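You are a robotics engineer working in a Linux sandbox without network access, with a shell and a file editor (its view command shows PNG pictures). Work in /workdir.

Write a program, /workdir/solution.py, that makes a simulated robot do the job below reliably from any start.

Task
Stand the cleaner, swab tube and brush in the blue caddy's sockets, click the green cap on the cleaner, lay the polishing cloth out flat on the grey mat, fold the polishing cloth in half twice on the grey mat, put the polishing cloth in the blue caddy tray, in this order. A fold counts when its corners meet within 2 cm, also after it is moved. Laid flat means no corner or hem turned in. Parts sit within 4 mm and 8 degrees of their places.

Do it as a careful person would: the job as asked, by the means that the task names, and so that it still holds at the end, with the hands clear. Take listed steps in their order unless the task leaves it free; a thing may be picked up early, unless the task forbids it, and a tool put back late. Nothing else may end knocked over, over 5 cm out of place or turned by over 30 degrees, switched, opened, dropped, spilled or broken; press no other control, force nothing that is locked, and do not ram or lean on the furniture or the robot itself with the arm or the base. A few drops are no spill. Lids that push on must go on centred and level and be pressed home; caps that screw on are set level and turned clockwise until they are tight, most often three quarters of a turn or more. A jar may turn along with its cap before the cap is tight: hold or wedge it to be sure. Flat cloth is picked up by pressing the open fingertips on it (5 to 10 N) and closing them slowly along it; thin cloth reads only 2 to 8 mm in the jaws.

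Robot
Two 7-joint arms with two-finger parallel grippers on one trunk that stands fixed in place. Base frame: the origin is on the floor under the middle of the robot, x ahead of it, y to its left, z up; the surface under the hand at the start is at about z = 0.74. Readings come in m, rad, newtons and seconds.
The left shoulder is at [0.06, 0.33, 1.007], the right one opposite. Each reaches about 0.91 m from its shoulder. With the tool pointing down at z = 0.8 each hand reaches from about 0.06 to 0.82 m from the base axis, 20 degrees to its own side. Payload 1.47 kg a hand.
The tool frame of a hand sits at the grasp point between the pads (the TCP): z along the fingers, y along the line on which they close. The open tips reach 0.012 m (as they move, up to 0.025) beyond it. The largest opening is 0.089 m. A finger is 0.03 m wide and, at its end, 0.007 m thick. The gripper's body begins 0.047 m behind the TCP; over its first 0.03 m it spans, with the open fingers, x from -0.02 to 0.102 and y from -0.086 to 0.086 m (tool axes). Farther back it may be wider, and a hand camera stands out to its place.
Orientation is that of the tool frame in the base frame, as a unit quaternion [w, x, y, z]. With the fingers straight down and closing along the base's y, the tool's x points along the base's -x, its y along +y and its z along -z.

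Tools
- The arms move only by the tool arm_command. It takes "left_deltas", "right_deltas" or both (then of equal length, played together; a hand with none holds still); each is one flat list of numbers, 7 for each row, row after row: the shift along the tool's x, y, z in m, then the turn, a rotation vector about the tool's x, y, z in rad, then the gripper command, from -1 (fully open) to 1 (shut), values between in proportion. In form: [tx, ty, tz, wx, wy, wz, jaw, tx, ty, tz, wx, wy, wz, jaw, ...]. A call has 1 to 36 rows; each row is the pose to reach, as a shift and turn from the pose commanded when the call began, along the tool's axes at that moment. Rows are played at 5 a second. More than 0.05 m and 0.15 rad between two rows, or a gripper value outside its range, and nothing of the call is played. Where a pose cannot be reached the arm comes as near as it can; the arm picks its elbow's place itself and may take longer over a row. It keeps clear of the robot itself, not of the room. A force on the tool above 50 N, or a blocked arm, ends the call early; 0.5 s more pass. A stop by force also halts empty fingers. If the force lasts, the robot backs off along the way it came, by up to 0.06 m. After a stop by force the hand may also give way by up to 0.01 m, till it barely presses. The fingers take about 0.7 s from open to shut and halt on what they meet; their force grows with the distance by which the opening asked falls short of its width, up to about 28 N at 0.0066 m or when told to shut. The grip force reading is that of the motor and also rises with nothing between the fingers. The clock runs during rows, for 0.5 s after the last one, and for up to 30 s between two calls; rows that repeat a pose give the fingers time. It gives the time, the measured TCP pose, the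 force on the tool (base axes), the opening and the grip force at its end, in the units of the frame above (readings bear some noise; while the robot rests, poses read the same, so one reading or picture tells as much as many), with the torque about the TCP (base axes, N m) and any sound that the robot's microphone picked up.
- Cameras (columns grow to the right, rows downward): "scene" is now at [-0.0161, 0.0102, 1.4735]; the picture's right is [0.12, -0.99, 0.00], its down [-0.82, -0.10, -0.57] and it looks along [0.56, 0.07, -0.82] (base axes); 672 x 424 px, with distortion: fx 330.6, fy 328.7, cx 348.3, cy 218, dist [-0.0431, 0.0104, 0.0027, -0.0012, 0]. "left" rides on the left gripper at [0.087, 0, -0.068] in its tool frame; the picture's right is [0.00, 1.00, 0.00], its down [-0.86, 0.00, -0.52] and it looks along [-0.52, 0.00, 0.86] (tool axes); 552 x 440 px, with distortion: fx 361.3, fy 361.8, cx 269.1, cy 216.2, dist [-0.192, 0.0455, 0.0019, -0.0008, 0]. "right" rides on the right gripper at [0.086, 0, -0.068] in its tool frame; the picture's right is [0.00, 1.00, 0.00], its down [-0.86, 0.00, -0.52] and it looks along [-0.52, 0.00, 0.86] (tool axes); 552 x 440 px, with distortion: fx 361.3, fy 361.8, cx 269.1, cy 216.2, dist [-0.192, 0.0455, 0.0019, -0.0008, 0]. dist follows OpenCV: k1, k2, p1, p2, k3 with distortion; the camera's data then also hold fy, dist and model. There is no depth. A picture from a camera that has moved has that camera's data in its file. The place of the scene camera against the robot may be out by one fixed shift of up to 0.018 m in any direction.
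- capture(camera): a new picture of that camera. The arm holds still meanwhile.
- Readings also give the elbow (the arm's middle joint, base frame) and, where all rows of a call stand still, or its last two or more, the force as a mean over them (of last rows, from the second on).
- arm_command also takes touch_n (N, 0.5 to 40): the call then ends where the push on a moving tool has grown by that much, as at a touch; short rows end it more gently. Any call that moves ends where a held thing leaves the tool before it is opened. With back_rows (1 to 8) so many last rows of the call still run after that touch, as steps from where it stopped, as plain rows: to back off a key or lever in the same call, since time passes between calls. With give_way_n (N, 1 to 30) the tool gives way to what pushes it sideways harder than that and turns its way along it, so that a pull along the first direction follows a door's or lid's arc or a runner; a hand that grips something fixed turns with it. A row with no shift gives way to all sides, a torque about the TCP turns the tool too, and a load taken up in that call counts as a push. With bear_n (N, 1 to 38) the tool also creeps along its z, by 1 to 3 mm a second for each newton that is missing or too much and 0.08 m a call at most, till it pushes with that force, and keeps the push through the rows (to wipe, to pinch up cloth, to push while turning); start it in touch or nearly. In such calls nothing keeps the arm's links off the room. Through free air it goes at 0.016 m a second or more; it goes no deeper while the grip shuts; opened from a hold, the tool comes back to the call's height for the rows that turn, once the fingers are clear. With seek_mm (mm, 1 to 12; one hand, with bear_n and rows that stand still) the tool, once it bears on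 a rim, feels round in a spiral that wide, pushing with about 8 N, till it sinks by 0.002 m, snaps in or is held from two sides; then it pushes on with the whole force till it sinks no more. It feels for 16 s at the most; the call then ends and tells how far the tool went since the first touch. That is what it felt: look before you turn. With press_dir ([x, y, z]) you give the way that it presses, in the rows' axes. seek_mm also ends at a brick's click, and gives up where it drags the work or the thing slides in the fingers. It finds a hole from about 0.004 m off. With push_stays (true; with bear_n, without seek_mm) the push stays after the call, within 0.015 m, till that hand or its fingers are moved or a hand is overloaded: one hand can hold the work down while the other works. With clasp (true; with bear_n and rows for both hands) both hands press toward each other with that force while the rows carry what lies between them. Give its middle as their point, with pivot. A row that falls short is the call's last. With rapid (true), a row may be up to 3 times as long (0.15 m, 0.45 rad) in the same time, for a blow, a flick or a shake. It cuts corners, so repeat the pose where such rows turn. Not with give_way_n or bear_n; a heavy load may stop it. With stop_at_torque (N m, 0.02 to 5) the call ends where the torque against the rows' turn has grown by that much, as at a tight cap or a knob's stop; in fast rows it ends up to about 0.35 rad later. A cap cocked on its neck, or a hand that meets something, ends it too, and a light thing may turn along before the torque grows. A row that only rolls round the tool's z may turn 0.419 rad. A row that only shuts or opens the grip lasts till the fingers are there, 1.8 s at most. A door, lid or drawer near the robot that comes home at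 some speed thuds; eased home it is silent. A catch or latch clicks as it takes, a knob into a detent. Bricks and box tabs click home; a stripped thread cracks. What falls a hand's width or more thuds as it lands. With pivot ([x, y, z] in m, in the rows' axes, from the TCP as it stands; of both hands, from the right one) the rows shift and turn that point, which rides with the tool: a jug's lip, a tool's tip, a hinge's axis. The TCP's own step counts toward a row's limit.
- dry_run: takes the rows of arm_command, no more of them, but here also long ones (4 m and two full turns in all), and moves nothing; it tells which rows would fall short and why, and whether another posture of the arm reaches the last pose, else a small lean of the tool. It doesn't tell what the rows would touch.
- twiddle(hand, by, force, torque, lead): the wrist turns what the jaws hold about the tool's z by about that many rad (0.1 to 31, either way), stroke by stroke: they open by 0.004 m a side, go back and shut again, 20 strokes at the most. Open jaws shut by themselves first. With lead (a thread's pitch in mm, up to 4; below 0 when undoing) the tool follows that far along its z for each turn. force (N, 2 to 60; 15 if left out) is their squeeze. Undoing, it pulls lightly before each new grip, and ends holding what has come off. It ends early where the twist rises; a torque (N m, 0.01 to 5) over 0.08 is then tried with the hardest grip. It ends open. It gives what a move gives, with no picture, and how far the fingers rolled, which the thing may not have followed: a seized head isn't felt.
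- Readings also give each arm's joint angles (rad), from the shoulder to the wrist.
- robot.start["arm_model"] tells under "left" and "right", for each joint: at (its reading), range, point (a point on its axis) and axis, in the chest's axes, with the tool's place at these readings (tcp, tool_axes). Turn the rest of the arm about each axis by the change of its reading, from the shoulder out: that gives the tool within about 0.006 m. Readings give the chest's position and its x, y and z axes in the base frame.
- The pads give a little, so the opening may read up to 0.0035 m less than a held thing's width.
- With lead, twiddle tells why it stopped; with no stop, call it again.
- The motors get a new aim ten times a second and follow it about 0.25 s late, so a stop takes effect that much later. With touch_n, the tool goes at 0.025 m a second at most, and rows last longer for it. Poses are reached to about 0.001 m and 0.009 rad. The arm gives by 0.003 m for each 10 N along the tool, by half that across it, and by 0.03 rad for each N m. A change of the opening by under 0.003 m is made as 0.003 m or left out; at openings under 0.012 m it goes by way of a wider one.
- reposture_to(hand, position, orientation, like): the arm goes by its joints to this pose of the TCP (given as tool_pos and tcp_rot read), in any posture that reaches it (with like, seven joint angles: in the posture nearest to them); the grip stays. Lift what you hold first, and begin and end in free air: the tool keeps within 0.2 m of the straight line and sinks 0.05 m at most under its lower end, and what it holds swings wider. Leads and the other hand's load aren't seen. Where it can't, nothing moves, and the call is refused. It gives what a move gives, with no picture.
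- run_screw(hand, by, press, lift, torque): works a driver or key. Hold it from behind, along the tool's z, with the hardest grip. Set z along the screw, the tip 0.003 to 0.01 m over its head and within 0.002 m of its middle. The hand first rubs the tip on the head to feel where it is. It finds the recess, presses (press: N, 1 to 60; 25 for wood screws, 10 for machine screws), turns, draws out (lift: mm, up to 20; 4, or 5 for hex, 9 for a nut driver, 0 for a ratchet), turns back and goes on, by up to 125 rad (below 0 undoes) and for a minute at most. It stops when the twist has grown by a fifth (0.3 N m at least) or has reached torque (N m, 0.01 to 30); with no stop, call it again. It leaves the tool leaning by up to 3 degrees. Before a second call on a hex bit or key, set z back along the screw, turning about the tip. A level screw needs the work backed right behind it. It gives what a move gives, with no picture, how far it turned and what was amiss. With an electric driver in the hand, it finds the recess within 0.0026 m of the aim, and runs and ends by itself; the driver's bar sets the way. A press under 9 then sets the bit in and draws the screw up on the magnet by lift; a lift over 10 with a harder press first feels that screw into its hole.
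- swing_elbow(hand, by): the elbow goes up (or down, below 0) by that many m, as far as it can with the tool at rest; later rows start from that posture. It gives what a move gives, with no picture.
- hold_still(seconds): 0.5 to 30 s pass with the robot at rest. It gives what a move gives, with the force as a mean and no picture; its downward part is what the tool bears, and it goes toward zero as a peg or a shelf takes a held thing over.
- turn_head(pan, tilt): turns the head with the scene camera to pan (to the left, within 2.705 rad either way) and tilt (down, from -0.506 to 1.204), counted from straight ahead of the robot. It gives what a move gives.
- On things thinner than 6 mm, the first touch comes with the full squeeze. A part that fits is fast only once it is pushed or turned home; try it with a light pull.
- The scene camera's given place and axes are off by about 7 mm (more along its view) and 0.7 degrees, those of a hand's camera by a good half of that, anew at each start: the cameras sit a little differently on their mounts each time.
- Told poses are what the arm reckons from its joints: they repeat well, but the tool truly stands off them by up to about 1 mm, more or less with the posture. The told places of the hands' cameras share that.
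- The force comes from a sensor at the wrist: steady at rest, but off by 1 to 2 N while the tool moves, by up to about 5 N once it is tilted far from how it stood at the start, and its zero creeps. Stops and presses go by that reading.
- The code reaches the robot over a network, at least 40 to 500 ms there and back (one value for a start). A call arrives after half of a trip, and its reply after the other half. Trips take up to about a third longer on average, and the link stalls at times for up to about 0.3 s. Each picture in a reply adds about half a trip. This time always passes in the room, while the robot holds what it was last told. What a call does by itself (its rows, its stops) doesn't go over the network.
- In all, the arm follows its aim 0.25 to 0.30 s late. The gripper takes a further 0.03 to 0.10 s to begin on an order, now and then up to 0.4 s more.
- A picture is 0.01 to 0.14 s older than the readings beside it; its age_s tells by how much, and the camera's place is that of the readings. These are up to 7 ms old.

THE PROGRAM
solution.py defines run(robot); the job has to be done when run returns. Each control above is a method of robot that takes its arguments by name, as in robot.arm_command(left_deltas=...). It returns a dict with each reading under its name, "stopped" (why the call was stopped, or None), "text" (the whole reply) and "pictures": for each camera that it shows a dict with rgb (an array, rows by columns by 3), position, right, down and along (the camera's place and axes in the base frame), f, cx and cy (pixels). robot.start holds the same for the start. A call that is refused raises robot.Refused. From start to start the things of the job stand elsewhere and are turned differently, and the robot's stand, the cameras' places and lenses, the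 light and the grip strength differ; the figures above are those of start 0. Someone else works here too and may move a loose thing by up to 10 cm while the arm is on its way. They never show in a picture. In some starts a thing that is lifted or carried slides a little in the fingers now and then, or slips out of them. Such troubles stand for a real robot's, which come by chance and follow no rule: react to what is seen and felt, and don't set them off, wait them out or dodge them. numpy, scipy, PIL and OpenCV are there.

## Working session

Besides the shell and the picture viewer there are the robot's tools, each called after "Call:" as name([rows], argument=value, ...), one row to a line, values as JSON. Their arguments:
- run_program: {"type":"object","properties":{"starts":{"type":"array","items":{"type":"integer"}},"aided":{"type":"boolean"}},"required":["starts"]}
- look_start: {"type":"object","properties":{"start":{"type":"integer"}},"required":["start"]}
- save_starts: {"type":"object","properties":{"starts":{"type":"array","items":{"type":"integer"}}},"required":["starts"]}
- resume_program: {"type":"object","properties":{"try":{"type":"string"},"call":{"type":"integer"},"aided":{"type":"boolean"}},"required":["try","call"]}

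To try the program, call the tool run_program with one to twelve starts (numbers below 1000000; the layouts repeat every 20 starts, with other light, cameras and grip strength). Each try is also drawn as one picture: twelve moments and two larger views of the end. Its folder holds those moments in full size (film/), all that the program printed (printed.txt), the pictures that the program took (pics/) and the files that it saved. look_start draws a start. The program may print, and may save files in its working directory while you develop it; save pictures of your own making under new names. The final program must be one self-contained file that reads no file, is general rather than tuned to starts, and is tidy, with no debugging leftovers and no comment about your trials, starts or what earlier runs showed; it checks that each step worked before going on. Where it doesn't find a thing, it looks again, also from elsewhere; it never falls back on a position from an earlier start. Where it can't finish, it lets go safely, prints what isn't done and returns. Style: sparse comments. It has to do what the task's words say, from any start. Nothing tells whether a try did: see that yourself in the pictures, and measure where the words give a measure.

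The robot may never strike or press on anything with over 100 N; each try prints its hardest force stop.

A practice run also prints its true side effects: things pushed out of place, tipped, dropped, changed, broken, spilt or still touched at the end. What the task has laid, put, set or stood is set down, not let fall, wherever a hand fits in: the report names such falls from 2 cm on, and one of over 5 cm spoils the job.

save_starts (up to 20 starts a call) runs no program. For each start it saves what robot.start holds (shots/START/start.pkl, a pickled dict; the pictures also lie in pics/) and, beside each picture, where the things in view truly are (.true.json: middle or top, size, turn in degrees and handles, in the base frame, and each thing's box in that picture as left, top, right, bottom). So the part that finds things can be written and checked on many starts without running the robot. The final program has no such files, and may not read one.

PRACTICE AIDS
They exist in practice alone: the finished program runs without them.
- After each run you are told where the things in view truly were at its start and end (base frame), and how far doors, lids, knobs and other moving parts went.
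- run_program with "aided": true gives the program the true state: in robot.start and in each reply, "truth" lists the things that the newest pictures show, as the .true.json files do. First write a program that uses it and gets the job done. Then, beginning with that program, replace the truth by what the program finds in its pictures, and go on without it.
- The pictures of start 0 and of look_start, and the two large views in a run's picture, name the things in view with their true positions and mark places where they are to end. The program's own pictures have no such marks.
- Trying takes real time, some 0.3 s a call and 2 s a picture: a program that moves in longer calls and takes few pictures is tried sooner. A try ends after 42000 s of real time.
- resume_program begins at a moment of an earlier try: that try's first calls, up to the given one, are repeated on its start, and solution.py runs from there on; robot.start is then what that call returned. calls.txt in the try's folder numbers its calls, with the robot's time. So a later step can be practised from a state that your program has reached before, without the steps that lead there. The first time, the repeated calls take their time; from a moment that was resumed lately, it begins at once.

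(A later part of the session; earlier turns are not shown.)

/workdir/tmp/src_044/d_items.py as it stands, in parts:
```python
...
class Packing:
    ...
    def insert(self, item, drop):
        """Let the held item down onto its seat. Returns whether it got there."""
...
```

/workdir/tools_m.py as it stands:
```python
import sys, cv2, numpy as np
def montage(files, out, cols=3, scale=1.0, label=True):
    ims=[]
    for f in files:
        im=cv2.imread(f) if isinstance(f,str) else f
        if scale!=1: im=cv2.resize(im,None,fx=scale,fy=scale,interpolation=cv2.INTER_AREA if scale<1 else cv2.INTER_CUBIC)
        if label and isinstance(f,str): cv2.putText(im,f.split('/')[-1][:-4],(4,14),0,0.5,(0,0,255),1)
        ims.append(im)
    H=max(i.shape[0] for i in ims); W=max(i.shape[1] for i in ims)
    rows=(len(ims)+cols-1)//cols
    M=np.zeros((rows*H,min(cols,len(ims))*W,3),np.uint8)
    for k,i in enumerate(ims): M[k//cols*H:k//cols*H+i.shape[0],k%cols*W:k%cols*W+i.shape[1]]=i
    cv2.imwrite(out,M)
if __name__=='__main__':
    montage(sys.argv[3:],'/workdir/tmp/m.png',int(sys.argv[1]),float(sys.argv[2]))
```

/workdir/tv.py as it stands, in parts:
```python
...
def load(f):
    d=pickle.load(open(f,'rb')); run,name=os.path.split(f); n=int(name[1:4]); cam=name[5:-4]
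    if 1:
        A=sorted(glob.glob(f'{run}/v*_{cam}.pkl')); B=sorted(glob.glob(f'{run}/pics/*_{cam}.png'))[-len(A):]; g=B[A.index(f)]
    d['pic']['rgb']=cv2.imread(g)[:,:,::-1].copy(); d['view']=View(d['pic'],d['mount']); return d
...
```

```bash
cd /workdir; cat src/d_items.py; sed -n '/MAT/,$p' runs/046_start182/log.txt | cut -c1-220 | head -60
```

```text
# ---------------------------------------------------------------- the items

CAP_SEAT = 0.078
CARRY = 0.125


class Packing:
    """Stands the items in the caddy with the right hand, and caps the cleaner."""

    ORDER = (CLEANER, SWABS, BRUSH, CAP)

    def __init__(self, bench):
        self.bench, self.hand, self.mat = bench, bench.right, bench.mat
        self.floor = self.mat.z + FLOOR_HEIGHT
        self.caddy = Caddy(self.mat.point(0.0, -0.3)[:2], self.mat.angle)
        self.loose = {}

    def find_caddy(self):
        for shift, turn in (((0, 0), 0), ((0, 0), 0.7), ((0, 0.15), 0), ((-0.1, 0), -0.7), ((0, 0.3), 0)):
            aim = self.caddy.centre + shift
            caddy = find_caddy(self.bench.picture(self.hand, aim, 0.42, turn - np.pi, 0.1), aim, self.mat.z)
            if caddy:
                self.caddy = caddy; log('CADDY', caddy.centre, caddy.angle, TRUTH.get('cleaning caddy', {}).get('centre'))
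                return caddy
        raise Unfinished("the blue caddy is not in sight")

    def search(self, item):
        """Look for the loose items from two sides, further afield while this one is missing."""
        for ahead, left, turn in ((-0.18, 0.02, 0), (-0.18, 0.02, 0.5), (-0.15, 0.25, 0), (-0.05, 0, 0), (0, 0.3, 0)):
            aim = self.caddy.point(ahead, left)
            views = [self.bench.picture(self.hand, aim, 0.33, turn + side - np.pi, 0.55) for side in (-0.45, 0.45)]
            places = [(score, foot, each) for each in self.ORDER[self.ORDER.index(item):]
                      for score, foot in rate_places(views, each, aim, self.mat.z, 0.25)]
            self.loose = {}
            for _, foot, each in sorted(places, key=lambda place: -place[0]):
                taken = [*self.loose.values(), *map(self.caddy.socket, self.ORDER)]
                if each not in self.loose and np.linalg.norm(taken - foot, axis=1).min() > 0.02:
                    self.loose[each] = foot
            if item in self.loose:
                return
        raise Unfinished(f"the {item.name} is not seen standing on the table")

    def placing(self, item):
        """Yaw at the socket, with the fingers clear of the neighbours, and the lean that the reach asks for."""
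        yaw = self.caddy.angle - (np.pi if item.socket == CLEANER.socket else 1.5 * np.pi)
        pose = np.r_[self.caddy.socket(item), self.mat.z + (0.16 if item is CAP else 0.12), yaw, 0, 0, 0]
        for lean in np.arange(0, 0.41, 0.05):
            if self.hand.stretch(self.hand.at(pose, tilt=-lean * heading(yaw))) < 0.635:
                return yaw, lean
        return yaw, 0.0

    def picking_yaw(self, item, liked):
        """The yaw at which the fingers and the camera's view keep clear of what stands near."""
        others = [xy for each, xy in self.loose.items() if each is not item]
        if item is CAP:
            others += [self.caddy.point(-0.115, left) for left in np.linspace(-0.09, 0.09, 13)]
        others = np.reshape(others + [(9, 9)], (-1, 2)) - self.loose[item]

        def room(yaw):
            ahead, aside = others @ heading(yaw), np.abs(others @ perp(heading(yaw)))
            fingers = np.hypot(np.maximum(np.abs(ahead) - 0.015, 0), np.maximum(aside - 0.05, 0)).min()
            sight = np.hypot(np.maximum(np.abs(ahead + 0.06) - 0.05, 0), aside).min()
            return min(fingers, 0.032) + 0.1 * min(fingers, 0.05) + 0.3 * min(sight, 0.035) - 0.0005 * abs(yaw - liked)
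        return max(self.hand.easy_yaw(self.loose[item]) + np.linspace(-2.2, 2.2, 45), key=room)

    def holds(self, item):
        return -0.004 < self.hand.width - item.width < 0.002

    def rise(self):
        self.hand.go(self.hand.at(z=max(self.hand.position[2], self.mat.z + 0.17)))

    def let_go(self, item):
        self.hand.grip([max(item.width + 0.012, self.hand.gap)] * 3)
        self.rise()

    def pick(self, item, wary):
        """One try at taking the item from where it was last seen. Returns how far its foot is under the TCP."""
        hand, (liked, lean) = self.hand, self.placing(item)
        yaw = self.picking_yaw(item, liked)
        pose = hand.at(xy=self.loose[item], yaw=yaw, tilt=-lean * heading(yaw), gap=item.width + 0.025,
                       z=self.mat.z + max(item.height, 0.04) + 0.05)
        self.rise()
        self.bench.alone(hand, hand.at(pose, z=self.mat.z + 0.17), pose)
        foot = find_item(hand.look(), item, pose, self.mat.z, 0.012)
        if foot is None:
            return None
        self.loose[item] = foot
        hand.go(hand.at(pose, xy=foot))
        if hand.go(hand.at(pose, xy=foot, z=self.mat.z + item.grip), step=0.005, touch_n=3):
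            return None
        if wary and find_item(hand.look(), item, foot, self.mat.z, 0.004, (0, 0.078)) is None:
            return None
        hand.grip(item.width + np.array([0.014, 0.007, 0.002, -0.004, -0.02, -0.02]))
        drop = hand.position[2] - self.mat.z
        for up, step in ((0.015, 0.008), (CARRY, 0.04)):
            if self.holds(item):
                hand.go(hand.at(z=self.mat.z + drop + up), step=step)
        return drop if self.holds(item) else None

    def aim(self, item, drop):
        """Look at the held item's foot and at its place. Returns the pose over the place, and the foot's offset."""
        hand, (yaw, lean) = self.hand, self.placing(item)
        socket, ahead = self.caddy.socket(item), heading(self.caddy.angle)
        pose = hand.at(xy=socket, z=self.mat.z + drop + (0.15 if item is CAP else 0.11), yaw=yaw, tilt=-lean * heading(yaw))
        for back, search in ((0.0, 0.012), (0.02, 0.012), (0.04, 0.022)):
            look = hand.at(pose, xy=socket - back * ahead)
            while hand.stretch(look) > 0.635:
                look[:2] -= 0.005 * ahead
            if np.linalg.norm(hand.position[:2] - socket) > 0.08:
                hand.go(hand.at(look, xy=socket - 0.08 * ahead, z=max(look[2], hand.position[2])))
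            hand.go(look)
            if not self.holds(item):
                break
            view = hand.look()
            if item is CAP:
                place = find_item(view, CLEANER, socket, self.floor, search, (0.03, 1))
            else:
                place = fit_ring(view, socket, self.mat.z + RIM_HEIGHT - 0.0015, item.socket[1], search)
            log('AIM', place, socket, hand.position)
            if place is not None:
                self.caddy = Caddy(self.caddy.centre + place - socket, self.caddy.angle)
                foot = find_item(view, item, hand.position, hand.position[2] - drop, 0.009, (0, 0.03))
                return hand.at(pose, xy=place), np.zeros(2) if foot is None else foot - hand.position[:2]
        return None, None

    def push(self, force, **options):
        down = (-UP @ self.hand.axes).tolist()
        return self.hand.grip([0.0] * 12, bear_n=force, press_dir=down, **options)["text"]

    def insert(self, item, drop):
        """Let the held item down onto its seat. Returns whether it got there."""
        hand = self.hand
        rim = self.floor + CLEANER.height if item is CAP else self.mat.z + RIM_HEIGHT
        seat = self.floor + (CAP_SEAT if item is CAP else 0)
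        for attempt in range(4):
            pose, offset = self.aim(item, drop)
            if pose is None:
                return False
            # An item that has slid down in the fingers seems to sit off centre; the first touch tells.
            if attempt % 2 or np.linalg.norm(offset) < 0.002:
                pose[:2] -= offset
            over = hand.at(pose, z=rim + drop + 0.016)
            hand.go(hand.at(over, z=max(hand.position[2] - 0.02, over[2])), over)
            hand.go(hand.at(pose, z=seat + drop - 0.004), step=0.004, touch_n=4)
            height = hand.position[2] - drop; log('SEAT', height - seat, offset)
            if height > (rim + seat) / 2 and self.holds(item):
                drop += max(height - rim, 0)
                self.push(10, seek_mm=4); log('SEEK', hand.position[2] - drop - seat, hand.position[:2] - pose[:2])
            if hand.position[2] - drop < (rim + seat) / 2:
                return True
            hand.go(hand.at(z=rim + drop + 0.02))
        return False

    def put_back(self, item, drop):
        hand = self.hand
        if self.holds(item):
            high = hand.at(z=max(hand.position[2], self.mat.z + drop + CARRY))
            place = hand.at(high, xy=self.loose[item], yaw=self.picking_yaw(item, high[3]))
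            place[4:6] = -np.linalg.norm(high[4:6]) * heading(place[3])
            hand.go(hand.at(high, xy=high[:2] - 0.01 * heading(self.caddy.angle)), place,
                    hand.at(place, z=self.mat.z + drop + 0.025))
            hand.go(hand.at(place, z=self.mat.z + drop - 0.01), step=0.004, touch_n=3)

    def click_cap(self):
        """Press the held cap home. If it slides in the fingers instead, press on its top."""
        hand, top = self.hand, self.floor + CAP_SEAT + CAP.height
        clicked = "snap" in self.push(30)
        hand.go(hand.at(z=hand.position[2] + 0.003))
        self.let_go(CAP)
        for force in (34, 40, 40):
            if clicked:
                break
            xy = find_item(hand.look(), CLEANER, self.caddy.socket(CAP), self.floor, 0.006, (0.03, 0.07))
            pose = hand.tips_at(lifted(self.caddy.socket(CAP) if xy is None else xy, top), self.placing(CAP)[0], 0.0)
            hand.go(hand.at(pose, z=pose[2] + 0.03))
            hand.go(hand.at(pose, z=pose[2] - 0.004), step=0.002, touch_n=5)
            clicked = hand.tips[2] < top + 0.0025; log('TOP', hand.tips[2] - top)
            if not clicked:
                clicked = "snap" in hand.sink(0.02, touch_n=force)["text"]
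            self.rise()
        return clicked

    def is_placed(self, item):
        socket = self.caddy.socket(item)
        height, span = (self.floor + CAP_SEAT, (0, 1)) if item is CAP else (self.floor, (0.03, 1))
        for turn in (0, 0.6, -0.6):
            view = self.bench.picture(self.hand, socket, 0.3, self.caddy.angle + turn - np.pi, 0.4)
            if find_item(view, item, socket, height, 0.009, span) is not None:
                return True
        return False

    def place(self, item):
        for attempt in range(7):
            if attempt or item not in self.loose:
                self.find_caddy()
                self.search(item)
            drop = self.pick(item, attempt % 3 < 2)
            seated = drop is not None and self.insert(item, drop)
            if drop is not None and not seated:
                self.put_back(item, drop)
            if seated and item is CAP and not self.click_cap():
                break
            self.let_go(item)
            if drop is not None and self.is_placed(item):
                del self.loose[item]; log('PLACED', item.name)
                return
        raise Unfinished(f"the {item.name} would not go into its place")
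[21] MAT [0.5205 0.1402] 0.739600244997795 0.002055956288603112 [-0.0042  0.0005  0.0084 -0.0056  0.0013  0.0005] [-0.0074  0.0011 -0.0037 -0.0049  0.0053 -0.0055] -0.21900000000000003 [np.float64(-0.22000000000000003), 
[22]   . l t58 r106 [ 0.379  0.52   1.02   2.708 -0.004 -0.001  0.089] w 0.0887 F [0.1 0.2 0.5]   
[22]   . r t58 r106 [ 0.503 -0.16   1.067 -3.138  0.327 -0.005  0.089] w 0.0883 F [-0.1  0.   0.2]   
[23]   pic right [[0.452, 0.328, 0.741], [0.505, 0.28, 0.752], [0.574, 0.447, 0.741], [0.433, 0.388, 0.741]] 0.25 0.792
[23] CADDY [ 0.5511 -0.1638] 0.0 [0.553, -0.165, 0.756]
[24]   . l t61 r112 [0.38  0.52  1.02  2.698 0.004 0.001 0.089] w 0.0887 F [ 0.   0.4 -0.1]   
[24]   . r t61 r112 [ 0.38  -0.239  1.02  -2.702  0.003  0.007  0.089] w 0.0883 F [-0.1 -0.1  0.3]   
[25]   . l t63 r115 [ 0.38   0.52   1.02   2.7   -0.001 -0.004  0.089] w 0.0887 F [ 0.3  0.3 -0.1] {'hand': 'left', 'position': [0.38, 0.5201623945527587, 1.02], 'like': [-0.5361863620038284, -0.3, 0.0, 2.0, 0.0, 1.2, -0
[25] UNWIND left
[26]   . r t66 r119 [ 0.532 -0.164  1.066 -3.14   0.33  -0.004  0.089] w 0.0883 F [ 0.  -0.1 -0.1]   
[27]   pic right [[0.452, 0.328, 0.741], [0.505, 0.28, 0.752], [0.574, 0.447, 0.741], [0.433, 0.388, 0.741]] 0.25 0.792
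[27] CADDY [ 0.5511 -0.1638] 0.0 [0.553, -0.165, 0.756]
[28]   . r t69 r124 [ 0.468 -0.191  1.013 -3.594 -0.113  0.055  0.089] w 0.0883 F [0.  0.  0.2]   
[29]   pic right [[0.452, 0.328, 0.741], [0.505, 0.28, 0.752], [0.574, 0.447, 0.741], [0.433, 0.388, 0.741]] 0.25 0.792
[30]   . r t72 r130 [ 0.469 -0.097  1.012 -2.687 -0.103 -0.051  0.089] w 0.0883 F [-0.2  0.   0.1]   
[31]   pic right [[0.452, 0.328, 0.741], [0.505, 0.28, 0.752], [0.574, 0.447, 0.741], [0.433, 0.388, 0.741]] 0.25 0.792
[31] FIND cleaner 2 0.25 (0, 1) [0.57, 0.12] [ 0.3351 -0.0774] err [ 1.1 -0.4 -0.4]
[31] FIND swab tube 2 0.25 (0, 1) [0.77, 0.3] [0.3199 0.0234] err [ 0.9 -1.6 -0.4]
[31] FIND brush 2 0.25 (0, 1) [0.57, 0.17] [ 0.3555 -0.2716] err [ 2.5  0.4 -0.4]
[31] FIND cap 2 0.25 (0, 1) [0.6] [ 0.3871 -0.1496] err [ 1.1 -0.6 -0.4]
[32]   . r t79 r153 [ 0.469 -0.097  1.012 -2.689 -0.103 -0.05   0.089] w 0.0883 F [-0.2  0.   0.2]   
[33]   . r t82 r157 [ 0.335 -0.077  0.892 -3.4   -0.002 -0.002  0.059] w 0.0592 F [-0.2 -0.1  0.2]   
[34]   pic right [[0.452, 0.328, 0.741], [0.505, 0.28, 0.752], [0.574, 0.447, 0.741], [0.433, 0.388, 0.741]] 0.25 0.792
[34] FIND cleaner 1 0.012 (0, 1) [0.49] [ 0.3355 -0.0776] err [ 1.5 -0.6 -0.4]
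[35]   . r t83 r161 [ 0.335 -0.077  0.892 -3.4   -0.002 -0.002  0.059] w 0.0592 F [-0.3  0.   0.3]   
[36]   . r t88 r166 [ 0.336 -0.078  0.802 -3.4    0.006 -0.003  0.059] w 0.0592 F [ 0.  -0.1  0.5] {'touch_n': 3}  
[37]   pic right [[0.452, 0.328, 0.741], [0.505, 0.28, 0.752], [0.574, 0.447, 0.741], [0.433, 0.388, 0.741]] 0.25 0.792
[37] FIND cleaner 1 0.004 (0, 0.078) [0.45, 0.45] [ 0.3349 -0.0772] err [ 0.9 -0.2 -0.4]
[38]   . r t91 r172 [ 0.336 -0.078  0.802 -3.4    0.006 -0.003  0.014] w 0.0341 F [-0.1 -0.1  0.3]   
[39]   . r t92 r174 [ 0.336 -0.078  0.817 -3.4    0.006 -0.003  0.014] w 0.0341 F [ 0.   0.2 -0.4]   
[40]   . r t93 r177 [ 0.337 -0.078  0.927 -3.4    0.004  0.003  0.014] w 0.0139 F [-0.1 -0.3  0. ]  stopped in row 3 (right hand): the held thing left the tool; the commanded pose is now the 
[41]   . r t95 r180 [ 0.337 -0.078  0.927 -3.402  0.002  0.002  0.046] w 0.0459 F [0.  0.1 0.1]   |heard: thud, thud
[42]   . r t96 r181 [ 0.337 -0.078  0.927 -3.402  0.002  0.002  0.046] w 0.0459 F [-0.1  0.1  0.1]   
[43]   . r t99 r185 [ 0.532 -0.164  1.067 -3.14   0.336 -0.002  0.089] w 0.0887 F [0.1 0.  0.2]   
[44]   pic right [[0.452, 0.328, 0.741], [0.505, 0.28, 0.752], [0.574, 0.447, 0.741], [0.433, 0.388, 0.741]] 0.25 0.792
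[44] CADDY [ 0.5511 -0.1638] 0.0 [0.553, -0.165, 0.756]
[45]   . r t102 r191 [ 0.468 -0.191  1.013 -3.588 -0.111  0.052  0.089] w 0.0887 F [0.5 0.3 0.2]   
[46]   pic right [[0.452, 0.328, 0.741], [0.505, 0.28, 0.752], [0.574, 0.447, 0.741], [0.433, 0.388, 0.741]] 0.25 0.792
[47]   . r t104 r195 [ 0.469 -0.097  1.013 -2.695 -0.11  -0.05   0.089] w 0.0887 F [-0.1  0.   0.3]   
[48]   pic right [[0.452, 0.328, 0.741], [0.505, 0.28, 0.752], [0.574, 0.447, 0.741], [0.433, 0.388, 0.741]] 0.25 0.792
[48] FIND cleaner 2 0.25 (0, 1) [0.12, 0.12] [ 0.3525 -0.1824] err [-527.5 -216.4  740.6]
[48] FIND swab tube 2 0.25 (0, 1) [0.77, 0.3] [0.3199 0.0232] err [ 0.9 -1.8 -0.4]
[48] FIND brush 2 0.25 (0, 1) [0.58, 0.17] [ 0.3553 -0.272 ] err [ 2.3 -0.  -0.4]
[48] FIND cap 2 0.25 (0, 1) [0.6] [ 0.3869 -0.1496] err [ 0.9 -0.6 -0.4]
[49]   . r t113 r217 [ 0.478 -0.139  1.013 -3.092 -0.12  -0.005  0.089] w 0.0887 F [0.  0.  0.2]   
[50]   pic right [[0.452, 0.328, 0.741], [0.505, 0.28, 0.752], [0.574, 0.447, 0.741], [0.433, 0.388, 0.741]] 0.25 0.792
[51]   . r t116 r222 [ 0.434 -0.056  1.012 -2.193 -0.071 -0.099  0.089] w 0.0887 F [0.2 0.  0.1]   
[52]   pic right [[0.452, 0.328, 0.741], [0.505, 0.28, 0.752], [0.574, 0.447, 0.741], [0.433, 0.388, 0.741]] 0.25 0.792
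[52] FIND cleaner 2 0.25 (0, 1) [0.14, 0.12] [0.3327 0.049 ] err [-547.3   15.   740.6]
[52] FIND swab tube 2 0.25 (0, 1) [0.77, 0.28] [0.3199 0.0236] err [ 0.9 -1.4 -0.4]
[52] FIND brush 2 0.25 (0, 1) [0.58, 0.15] [ 0.3553 -0.271 ] err [ 2.3  1.  -0.4]
[52] FIND cap 2 0.25 (0, 1) [0.62] [ 0.3871 -0.1494] err [ 1.1 -0.4 -0.4]
[53]   . r t128 r245 [ 0.498  0.038  1.012 -3.592 -0.11   0.056  0.089] w 0.0887 F [-0.2 -0.4  0.1]   
[54]   pic right [[0.452, 0.328, 0.741], [0.505, 0.28, 0.752], [0.574, 0.447, 0.741], [0.433, 0.388, 0.741]] 0.25 0.792
[55]   . r t130 r249 [ 0.498  0.134  1.013 -2.689 -0.032  0.023  0.089] w 0.0887 F [0.2 0.2 0. ]   
[56]   pic right [[0.452, 0.328, 0.741], [0.505, 0.28, 0.752], [0.574, 0.447, 0.741], [0.433, 0.388, 0.741]] 0.25 0.792
[56] FIND cleaner 2 0.25 (0, 1) [0.13, 0.11] [0.3567 0.148 ] err [-523.3  114.   740.6]
[56] FIND swab tube 2 0.25 (0, 1) [0.78, 0.23] [0.3207 0.0242] err [ 1.7 -0.8 -0.4]
[56] FIND brush 2 0.25 (0, 1) [0.14] [0.3115 0.0208] err [-41.5 292.8  -0.4]
[56] FIND cap 2 0.25 (0, 1) [] [] true [ 0.386 -0.149  0.74 ]
```

View /workdir/runs/046_start182/film.png

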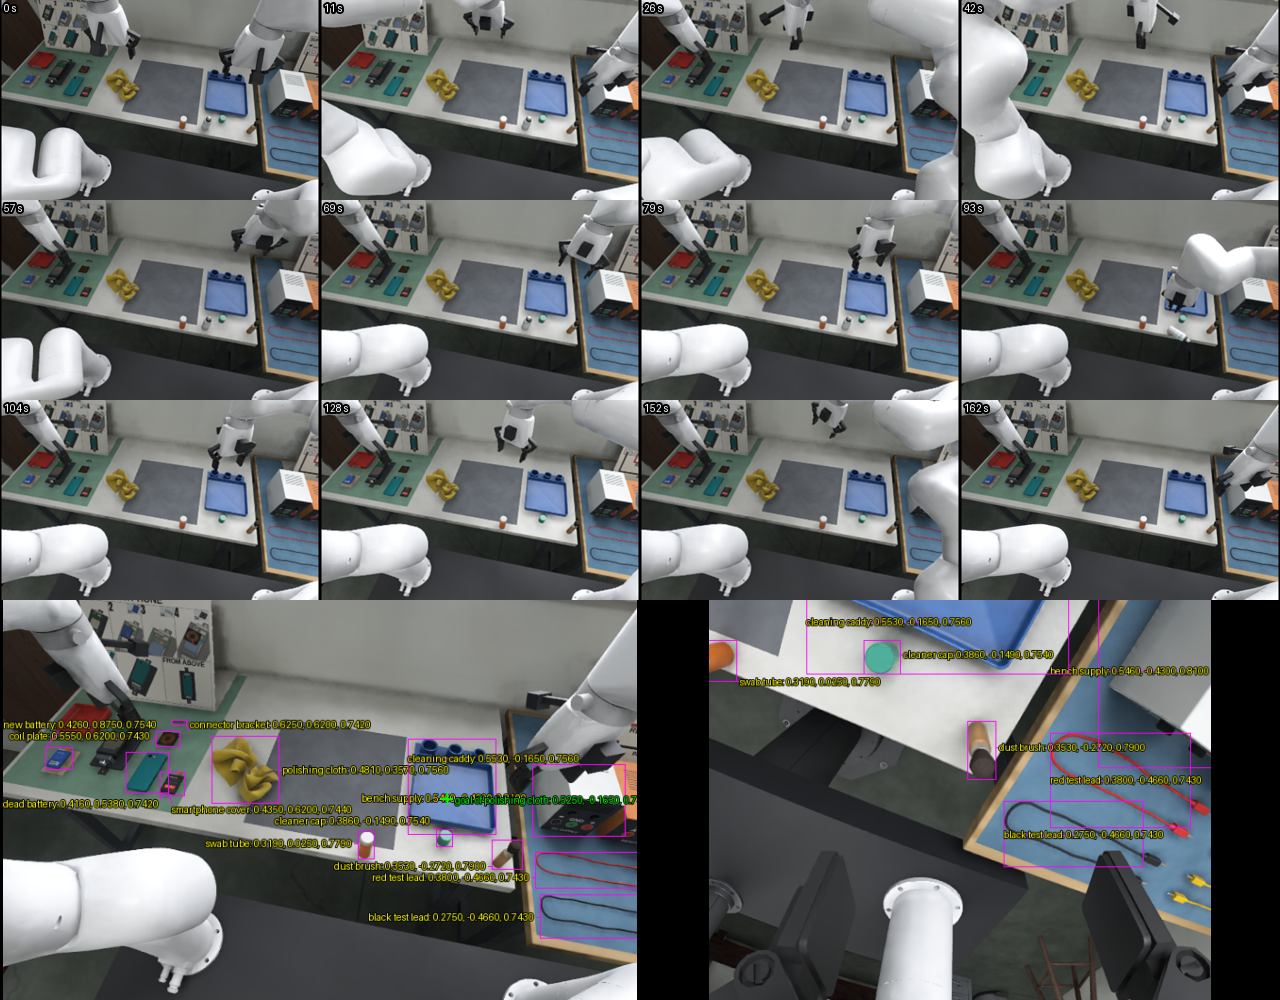

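```bash
cd /workdir; for s in 186 188 198 191 187 193 194 195; do echo == $s; grep -n -B4 -A3 "PINCH shut" runs/046_start$s/log.txt | grep -v "pic \|\. l " | cut -d- -f2- | cut -c1-150 | grep "\. r" | head -8 | sed 's/r[0-9]* \[/[/'; done; cat tv.py | head -60
```

```text
== 186
[238]   . r t668 [ 0.534 -0.088  0.775 -3.202  0.013  0.166  0.028] w 0.028 F [ 0.3 -0.3  0.4]   
[239]   . r t670 [ 0.535 -0.086  0.768 -3.202  0.013  0.16   0.028] w 0.0283 F [-3.  -2.1  8.6] {'bear_n': 8}  
[240]   . r t673 [ 0.539 -0.069  0.772 -3.202  0.01   0.01   0.   ] w 0.0032 F [ 1.6 -1.1 10.6]   
[241]   . r t674 [ 0.535 -0.07   0.788 -3.202  0.     0.004  0.   ] w 0.0024 F [ 0.  -0.2 -0.1]   
[246]   . r t688 [ 0.533 -0.088  0.777 -3.218  0.014  0.168  0.028] w 0.0283 F [-0.2 -0.4 -0.1]   
[247]   . r t690 [ 0.533 -0.086  0.768 -3.218  0.014  0.164  0.028] w 0.0283 F [-3.3 -2.1  8.7] {'bear_n': 8}  
[248]   . r t693 [ 0.536 -0.07   0.77  -3.224  0.006  0.004  0.   ] w 0.0038 F [ 0.8 -1.5  7.7]   
[249]   . r t694 [ 0.533 -0.07   0.79  -3.222  0.002  0.004  0.   ] w 0.0038 F [ 0.2 -0.1  0.1]   
== 188
[243]   . r t706 [ 0.538 -0.082  0.777 -3.16   0.006  0.168  0.028] w 0.0285 F [0.  0.  0.2]   
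[244]   . r t708 [ 0.538 -0.08   0.768 -3.162  0.004  0.166  0.028] w 0.0285 F [-3.6 -2.1  8.3] {'bear_n': 8}  
[245]   . r t711 [ 0.541 -0.064  0.77  -3.16   0.006  0.006  0.   ] w 0.0068 F [-0.2 -0.4  7.7]   
[246]   . r t713 [ 0.538 -0.064  0.79  -3.16   0.002  0.004  0.   ] w 0.0019 F [ 0.   0.2 -0.2]   
[251]   . r t729 [ 0.536 -0.085  0.776 -3.186  0.008  0.164  0.028] w 0.0285 F [ 0.  -0.1  0. ]   
[252]   . r t731 [ 0.536 -0.083  0.768 -3.186  0.008  0.16   0.028] w 0.0289 F [-3.9 -2.   8. ] {'bear_n': 8}  
[253]   . r t734 [ 0.538 -0.066  0.768 -3.194  0.004  0.006  0.   ] w 0.0019 F [ 0.9 -1.1  5.8]   
[254]   . r t735 [ 0.537 -0.067  0.791 -3.192  0.     0.006  0.   ] w 0.0019 F [0.2 0.  0. ]   
== 198
[293]   . r t950 [ 0.638 -0.033  0.777 -3.17   0.004  0.17   0.028] w 0.0281 F [-0.2 -0.5 -0.9]   
[294]   . r t952 [ 0.639 -0.03   0.768 -3.172  0.005  0.168  0.028] w 0.0285 F [-4.2 -3.   7.9] {'bear_n': 8}  
[295]   . r t955 [ 0.639 -0.015  0.768 -3.164  0.008  0.004  0.   ] w 0.0022 F [-0.2 -1.7  5.9]   
[296]   . r t956 [ 0.638 -0.015  0.79  -3.164  0.     0.004  0.   ] w 0.0022 F [ 0.  -0.5 -0.9]   
[301]   . r t970 [ 0.636 -0.032  0.776 -3.186  0.01   0.17   0.028] w 0.0285 F [ 0.2  0.  -0.1]   
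[302]   . r t972 [ 0.636 -0.031  0.768 -3.188  0.01   0.168  0.028] w 0.0285 F [-2.4 -1.8  6.8] {'bear_n': 8}  
[303]   . r t975 [ 0.638 -0.013  0.769 -3.192  0.006  0.002  0.   ] w 0.0022 F [-0.5 -2.   6.1]   
[304]   . r t976 [ 0.636 -0.013  0.789 -3.19  -0.002 -0.002  0.   ] w 0.0022 F [-0.4 -0.4 -1.2]   
== 191
[219]   . r t626 [ 0.536 -0.04   0.774 -3.2    0.011  0.17   0.028] w 0.0281 F [ 0.2 -1.   0.4]   
[220]   . r t628 [ 0.536 -0.039  0.767 -3.2    0.011  0.168  0.028] w 0.0284 F [-2.7 -2.1  7.1] {'bear_n': 8}  
[221]   . r t631 [ 0.54  -0.021  0.769 -3.202  0.01   0.002  0.   ] w 0.0036 F [ 1.1 -2.4  8.5]   
[222]   . r t632 [ 0.537 -0.021  0.789 -3.2    0.002 -0.     0.   ] w 0.0033 F [-0.1 -0.7  0.5]   
== 187
[218]   . r t647 [ 0.595 -0.024  0.778 -3.063 -0.009  0.168  0.028] w 0.0275 F [ 0.3 -0.5 -0.3]   
[219]   . r t649 [ 0.595 -0.022  0.769 -3.065 -0.01   0.164  0.028] w 0.0281 F [-3.1 -3.5  8.1] {'bear_n': 8}  
[220]   . r t652 [ 0.596 -0.006  0.771 -3.066  0.006  0.008  0.   ] w 0.0052 F [ 0.7 -2.   8.3]   
[221]   . r t653 [ 0.593 -0.006  0.789 -3.066 -0.     0.006  0.   ] w 0.0052 F [ 0.2  0.  -0.9]   
== 193
[243]   . r t730 [ 0.548  0.011  0.777 -3.071 -0.01   0.17   0.028] w 0.0284 F [-0.4 -0.2  0.3]   
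[244]   . r t732 [ 0.548  0.013  0.768 -3.071 -0.008  0.166  0.028] w 0.0284 F [-1.8 -1.9  7. ] {'bear_n': 8}  
[245]   . r t735 [ 0.548  0.029  0.77  -3.068  0.006  0.008  0.   ] w 0.0053 F [ 0.7 -1.2  7.4]   
[246]   . r t736 [ 0.544  0.028  0.789 -3.066 -0.     0.006  0.   ] w 0.0044 F [-0.1 -0.1  0. ]   
== 194
[248]   . r t831 [ 0.595 -0.084  0.777 -3.136  0.004  0.166  0.028] w 0.0283 F [-0.1 -0.2 -0.3]   
[249]   . r t833 [ 0.596 -0.082  0.768 -3.136  0.004  0.162  0.028] w 0.0283 F [-3.3 -1.4  7.8] {'bear_n': 8}  
[250]   . r t836 [ 0.598 -0.065  0.771 -3.134  0.012  0.006  0.   ] w 0.004 F [ 0.8 -1.   8.1]   
[251]   . r t838 [ 0.595 -0.066  0.789 -3.134  0.004  0.006  0.   ] w 0.0032 F [ 0.   0.2 -0.4]   
== 195
[198]   . r t655 [ 0.483 -0.139  0.776 -3.242  0.018  0.164  0.028] w 0.0276 F [0.3 0.3 1. ]   
[199]   . r t657 [ 0.482 -0.138  0.768 -3.244  0.018  0.16   0.028] w 0.0281 F [-2.8 -1.   8.2] {'bear_n': 8}  
[200]   . r t660 [ 0.487 -0.12   0.771 -3.246  0.011  0.011  0.   ] w 0.0037 F [ 1.4 -1.7 11. ]   
[201]   . r t662 [ 0.483 -0.12   0.788 -3.244 -0.002  0.006  0.   ] w 0.0032 F [0.1 0.  0.8]   
import sys,glob,pickle,os
sys.path.insert(0,'/workdir/src')
from a_core import *
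from tools_m import montage
def load(f):
    d=pickle.load(open(f,'rb')); run,name=os.path.split(f); n=int(name[1:4]); cam=name[5:-4]
    if 1:
        A=sorted(glob.glob(f'{run}/v*_{cam}.pkl')); B=sorted(glob.glob(f'{run}/pics/*_{cam}.png'))[-len(A):]; g=B[A.index(f)]
    d['pic']['rgb']=cv2.imread(g)[:,:,::-1].copy(); d['view']=View(d['pic'],d['mount']); return d
def topim(d,c=None,half=0.22,res=0.0015,mark=True,label=''):
    v=d['view']; t=d['truth'].get('polishing cloth')
    if c is None: c=t['centre'] if t else v.on_plane([276,200],0.74)
    n=int(2*half/res); a,b=np.meshgrid(np.arange(n),np.arange(n))
    im=v.sample(v.rgb,np.stack([c[0]+half-b*res,c[1]+half-a*res,np.full(a.shape,0.742)],-1))[:,:,::-1].copy()
    if t and mark:
        for k,Q in enumerate(t['own_corners']):
            P=v.on_plane(v.project(Q),0.742); q=(int(round((c[1]+half-P[1])/res)),int(round((c[0]+half-P[0])/res)))
            cv2.circle(im,q,2,(0,0,255),1); cv2.putText(im,'%d:%d'%(k,round(1000*(Q[2]-0.74))),(q[0]+4,q[1]),0,0.35,(0,0,255),1)
    cv2.putText(im,label,(3,12),0,0.4,(255,0,0),1)
    return im
if __name__=='__main__':
    cols=int(sys.argv[1]); half=float(sys.argv[2]); res=float(sys.argv[3])
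    montage([topim(load(f),None,half,res,label=f.split('start')[-1][:-4]) for f in sys.argv[4:]],'/workdir/tmp/m.png',cols)
```

```bash
cd /workdir; python tmp/off.py runs/046_start18[6-9] runs/046_start19*; cat tools_m.py; ls runs/046_start188/pics | tail -50 | head -30
```

```text
186 old1 -1,3 | tent -1,3 | strai 7,4 b-2 g9/13 | pivot 7,4 b-2 g9/13 | fold2 7,6 b-3 g10/12 | scoop 7,5 b-2 g9/12 | tray 6,6 b-3 g9/12 | scoop 7,6 b-2 g9/13 | in 6,5 b-2 g8/12 | tray 6,5 b-2 g8/12 | 
187 old1 3,3 | tent 2,3 | strai 3,5 b-9 g12/12 | pivot 3,5 b-8 g11/11 | fold2 3,6 b-9 g12/12 | scoop 4,6 b-7 g11/11 | in 1,5 b-3 g5/5 | tray 1,6 b-4 g6/6 | 
188 old1 -3,5 | tent -2,5 | strai 8,2 b-1 g9/9 | pivot 9,3 b-1 g10/10 | fold2 8,4 b-2 g10/10 | scoop 9,7 b-1 g10/10 | tray 9,7 b-1 g10/10 | scoop 9,12 b-1 g12/13 | tray 9,11 b-1 g11/12 | scoop 9,12 b-1 g12/13 | tray 9,12 b-1 g12/13 | scoop 9,12 b0 g13/14 | tray 9,12 b0 g13/14 | 
188 old1 -1,5 | tent 0,5 | strai 18,5 b-5 g27/27 | pivot 17,5 b-6 g27/27 | fold2 17,6 b-6 g27/27 | 
189 old1 1,-1 | tent 0,-1 | strai 14,12 b-3 g21/21 | pivot 15,14 b-4 g22/22 | fold2 16,16 b-3 g21/22 | 
189 old1 2,0 | tent 1,-1 | strai 12,18 b-1 g26/26 | pivot 14,20 b-1 g26/26 | fold2 13,20 b0 g25/25 | 
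190 old1 4,-3 | tent 4,-2 | strai 22,24 b-34 g63/63 | pivot 21,16 b-33 g64/64 | fold2 21,17 b-33 g64/64 | 
190 old1 -5,5 | tent -3,4 | strai 15,5 b-3 g19/19 | pivot 16,4 b-3 g19/19 | fold2 16,6 b-2 g18/19 | 
190 old1 13,-2 | tent 12,0 | strai 50,5 b57 g79/79 | pivot 58,6 b66 g80/81 | fold2 56,4 b66 g78/78 | 
191 old1 -1,3 | tent -1,3 | strai 7,1 b-1 g8/8 | pivot 8,2 b-2 g10/10 | fold2 8,3 b-1 g9/9 | scoop 8,3 b-1 g9/9 | in 4,1 b0 g5/5 | tray 5,1 b0 g6/6 | 
193 old1 2,0 | tent 0,-1 | strai 9,2 b-3 g14/15 | pivot 9,1 b-3 g15/15 | fold2 10,6 b-3 g15/16 | scoop 10,6 b-2 g13/14 | in 8,4 b-2 g10/11 | tray 8,4 b-2 g10/11 | 
194 old1 -4,9 | tent -3,9 | strai 11,6 b-1 g14/14 | pivot 12,6 b-1 g14/14 | fold2 12,7 b0 g14/14 | scoop 12,8 b1 g15/15 | in 9,8 b1 g11/12 | tray 9,9 b0 g12/12 | 
195 old1 2,7 | tent 1,6 | strai 9,6 b1 g10/13 | pivot 10,7 b0 g10/12 | fold2 9,8 b0 g9/13 | scoop 9,8 b0 g9/13 | in 7,7 b0 g8/11 | tray 7,7 b0 g8/11 | 
198 old1 6,-2 | tent 6,-2 | strai 9,3 b0 g18/18 | pivot 13,4 b0 g18/18 | fold2 13,4 b0 g18/18 | scoop 13,11 b2 g21/21 | tray 13,11 b2 g21/21 | scoop 13,13 b2 g22/22 | tray 13,13 b2 g22/22 | scoop 13,13 b2 g22/22 | tray 13,13 b2 g22/22 | scoop 13,14 b2 g23/23 | tray 13,14 b2 g23/23 | 
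198 old1 -5,6 | tent -4,6 | strai 11,6 b0 g14/14 | pivot 12,7 b-1 g14/14 | fold2 12,7 b0 g15/15 | scoop 12,7 b0 g14/14 | in 11,7 b0 g13/13 | tray 11,7 b0 g13/13 | 
import sys, cv2, numpy as np
def montage(files, out, cols=3, scale=1.0, label=True):
    ims=[]
    for f in files:
        im=cv2.imread(f) if isinstance(f,str) else f
        if scale!=1: im=cv2.resize(im,None,fx=scale,fy=scale,interpolation=cv2.INTER_AREA if scale<1 else cv2.INTER_CUBIC)
        if label and isinstance(f,str): cv2.putText(im,f.split('/')[-1][:-4],(4,14),0,0.5,(0,0,255),1)
        ims.append(im)
    H=max(i.shape[0] for i in ims); W=max(i.shape[1] for i in ims)
    rows=(len(ims)+cols-1)//cols
    M=np.zeros((rows*H,min(cols,len(ims))*W,3),np.uint8)
    for k,i in enumerate(ims): M[k//cols*H:k//cols*H+i.shape[0],k%cols*W:k%cols*W+i.shape[1]]=i
    cv2.imwrite(out,M)
if __name__=='__main__':
    montage(sys.argv[3:],'/workdir/tmp/m.png',int(sys.argv[1]),float(sys.argv[2]))
316_right.json
316_right.png
319_left.json
319_left.png
326_right.json
326_right.png
337_left.json
337_left.png
345_right.json
345_right.png
355_left.json
355_left.png
366_left.json
366_left.png
372_left.json
372_left.png
386_left.json
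386_left.png
388_left.json
388_left.png
399_left.json
399_left.png
406_left.json
406_left.png
417_scene.json
417_scene.png
419_scene.json
419_scene.png
422_left.json
422_left.png
```

```bash
cd /workdir; cat > tmp/raw.py <<'P'
import sys; sys.path.insert(0,'/workdir')
from tv import *
x0,x1,y0,y1=map(int,sys.argv[3].split(','))
ims=[]
for f in sys.argv[4:]:
    d=load(f); im=d['pic']['rgb'][y0:y1,x0:x1,::-1].copy(); im=cv2.resize(im,None,fx=float(sys.argv[2]),fy=float(sys.argv[2]),interpolation=cv2.INTER_CUBIC)
    cv2.putText(im,f.split('start')[-1][:-4],(3,12),0,0.45,(0,0,255),1); ims.append(im)
montage(ims,'/workdir/tmp/m.png',int(sys.argv[1]))
P
R=runs/046_start; python tmp/raw.py 3 1.3 110,430,150,400 ${R}188/v247_right.pkl ${R}188/v255_right.pkl ${R}198/v297_right.pkl ${R}186/v242_right.pkl ${R}187/v222_right.pkl ${R}191/v223_right.pkl
```

```text
(no output)
```

View /workdir/tmp/m.png

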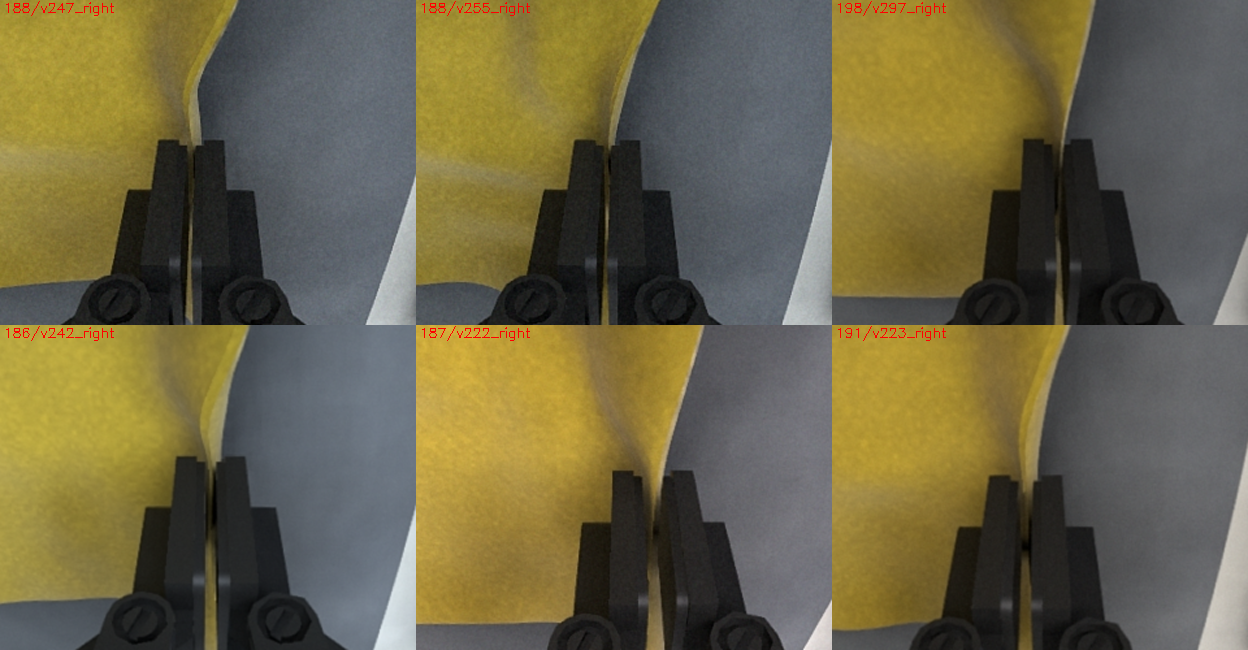

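```bash
cd /workdir; cat tmp/off.py; for s in 189 190; do grep "LOC \(flat\|fold1\|fold-tent\|straight\|fold2\)" runs/046_start$s/log.txt; done; R=runs/046_start; python tv.py 4 0.17 0.0011 ${R}190/v191_left.pkl ${R}190/v198_left.pkl ${R}190/v402_left.pkl ${R}190/v409_left.pkl ${R}189/v198_left.pkl ${R}189/v205_left.pkl ${R}189/v311_left.pkl ${R}188/v355_left.pkl ${R}198/v275_left.pkl ${R}191/v201_left.pkl ${R}187/v200_left.pkl ${R}188/v225_left.pkl
```

```text
import sys,re,ast,numpy as np
# outer-layer shortness (mm) at the L and R end, stage by stage
for r in sys.argv[1:]:
    order=None
    for l in open(r+'/log.txt'):
        m=re.match(r'\[(\d+)\] LOC (\S+) (\[\[.*\]\]) \[(.*)\]',l)
        if not m: continue
        P=np.c_[np.array(ast.literal_eval(m.group(3))),np.array(m.group(4).split(),float)].astype(int); tag=m.group(2)
        if tag=='flat': F=P; continue
        if tag=='fold1':
            R=np.argsort(P[:,1]); r_,l_=sorted(R[:2],key=lambda k:P[k,2]),sorted(R[2:],key=lambda k:P[k,2])
            if 'F' in globals(): r_,l_=sorted(R[:2],key=lambda k:-F[k,0]),sorted(R[2:],key=lambda k:-F[k,0])
            order=[l_[0],l_[1],r_[0],r_[1]]; print('\n'+r[-3:],end=' ')
        if not order: continue
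        Q=P[order]
        if tag in('fold1','fold-tent','hem','mid'): print('%s %d,%d'%(tag[-4:],Q[0,1]-Q[1,1],Q[3,1]-Q[2,1]),end=' | ')
        else:
            v=Q[:,2] if tag=='hang' else Q[:,0] if tag=='straight' else -Q[:,1]
            G=max(np.linalg.norm(a-b) for a in Q for b in Q); g=max(np.linalg.norm((a-b)[:2]) for a in Q for b in Q)
            print('%s %d,%d b%d g%d/%d'%(tag[:5],v[1]-v[0],v[3]-v[2],v[2]-v[0],g,G),end=' | ')
print()
[188] LOC flat [[-121, -131], [171, -134], [179, 157], [-115, 167]] [1. 8. 6. 1.]
[198] LOC fold1 [[-102, -129], [-99, -128], [-88, 164], [-93, 163]] [3. 1. 1. 2.]
[205] LOC fold-tent [[-79, -121], [-75, -120], [-61, 154], [-66, 154]] [3. 1. 1. 1.]
[215] LOC straight [[8, 142], [-4, 125], [-1, 128], [13, 138]] [3. 1. 1. 2.]
[220] LOC fold2 [[110, 20], [95, 36], [97, 33], [106, 17]] [3. 1. 1. 2.]
[294] LOC flat [[-142, -130], [-137, 164], [155, 155], [152, -132]] [1. 1. 6. 3.]
[304] LOC fold1 [[-95, -128], [-96, 163], [-92, 165], [-88, -128]] [3. 5. 1. 1.]
[311] LOC fold-tent [[-74, -118], [-76, 152], [-71, 153], [-69, -117]] [3. 5. 1. 1.]
[321] LOC straight [[28, 152], [23, 138], [11, 132], [10, 133]] [7. 1. 3. 4.]
[326] LOC fold2 [[116, -2], [106, 5], [101, 18], [100, 18]] [6. 1. 3. 5.]
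[181] LOC flat [[-138, -137], [-142, 161], [151, 167], [156, -125]] [1. 4. 3. 8.]
[191] LOC fold1 [[-97, -136], [-102, 156], [-99, 160], [-93, -133]] [2. 8. 1. 1.]
[198] LOC fold-tent [[-73, -130], [-68, 154], [-66, 158], [-71, -128]] [2. 8. 1. 1.]
[208] LOC straight [[0, 150], [32, 140], [10, 130], [-24, 110]] [1. 1. 1. 1.]
[213] LOC fold2 [[95, 43], [87, 6], [75, 27], [52, 60]] [1. 1. 1. 1.]
[262] LOC flat [[-128, 181], [-145, -115], [150, -131], [167, 160]] [2. 1. 5. 1.]
[272] LOC fold1 [[-98, 162], [-102, -130], [-97, -135], [-96, 157]] [9. 7. 1. 5.]
[279] LOC fold-tent [[-78, 148], [-81, -118], [-76, -122], [-78, 145]] [10.  7.  1.  6.]
[289] LOC straight [[21, 139], [8, 133], [3, 131], [6, 128]] [1. 7. 2. 1.]
[294] LOC fold2 [[107, 6], [103, 18], [101, 24], [98, 22]] [1. 7. 2. 1.]
[392] LOC flat [[-153, -147], [138, -122], [118, 169], [-173, 144]] [ 1. 14.  4.  1.]
[402] LOC fold1 [[-99, -126], [-96, -124], [-91, 171], [-93, 158]] [3. 1. 1. 1.]
[409] LOC fold-tent [[-78, -119], [-76, -119], [-65, 165], [-69, 153]] [3. 1. 1. 1.]
[419] LOC straight [[28, 145], [23, 140], [-34, 96], [16, 130]] [ 6.  5.  2. 10.]
[424] LOC fold2 [[122, -8], [119, -4], [86, 62], [114, 6]] [7. 4. 1. 8.]
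```

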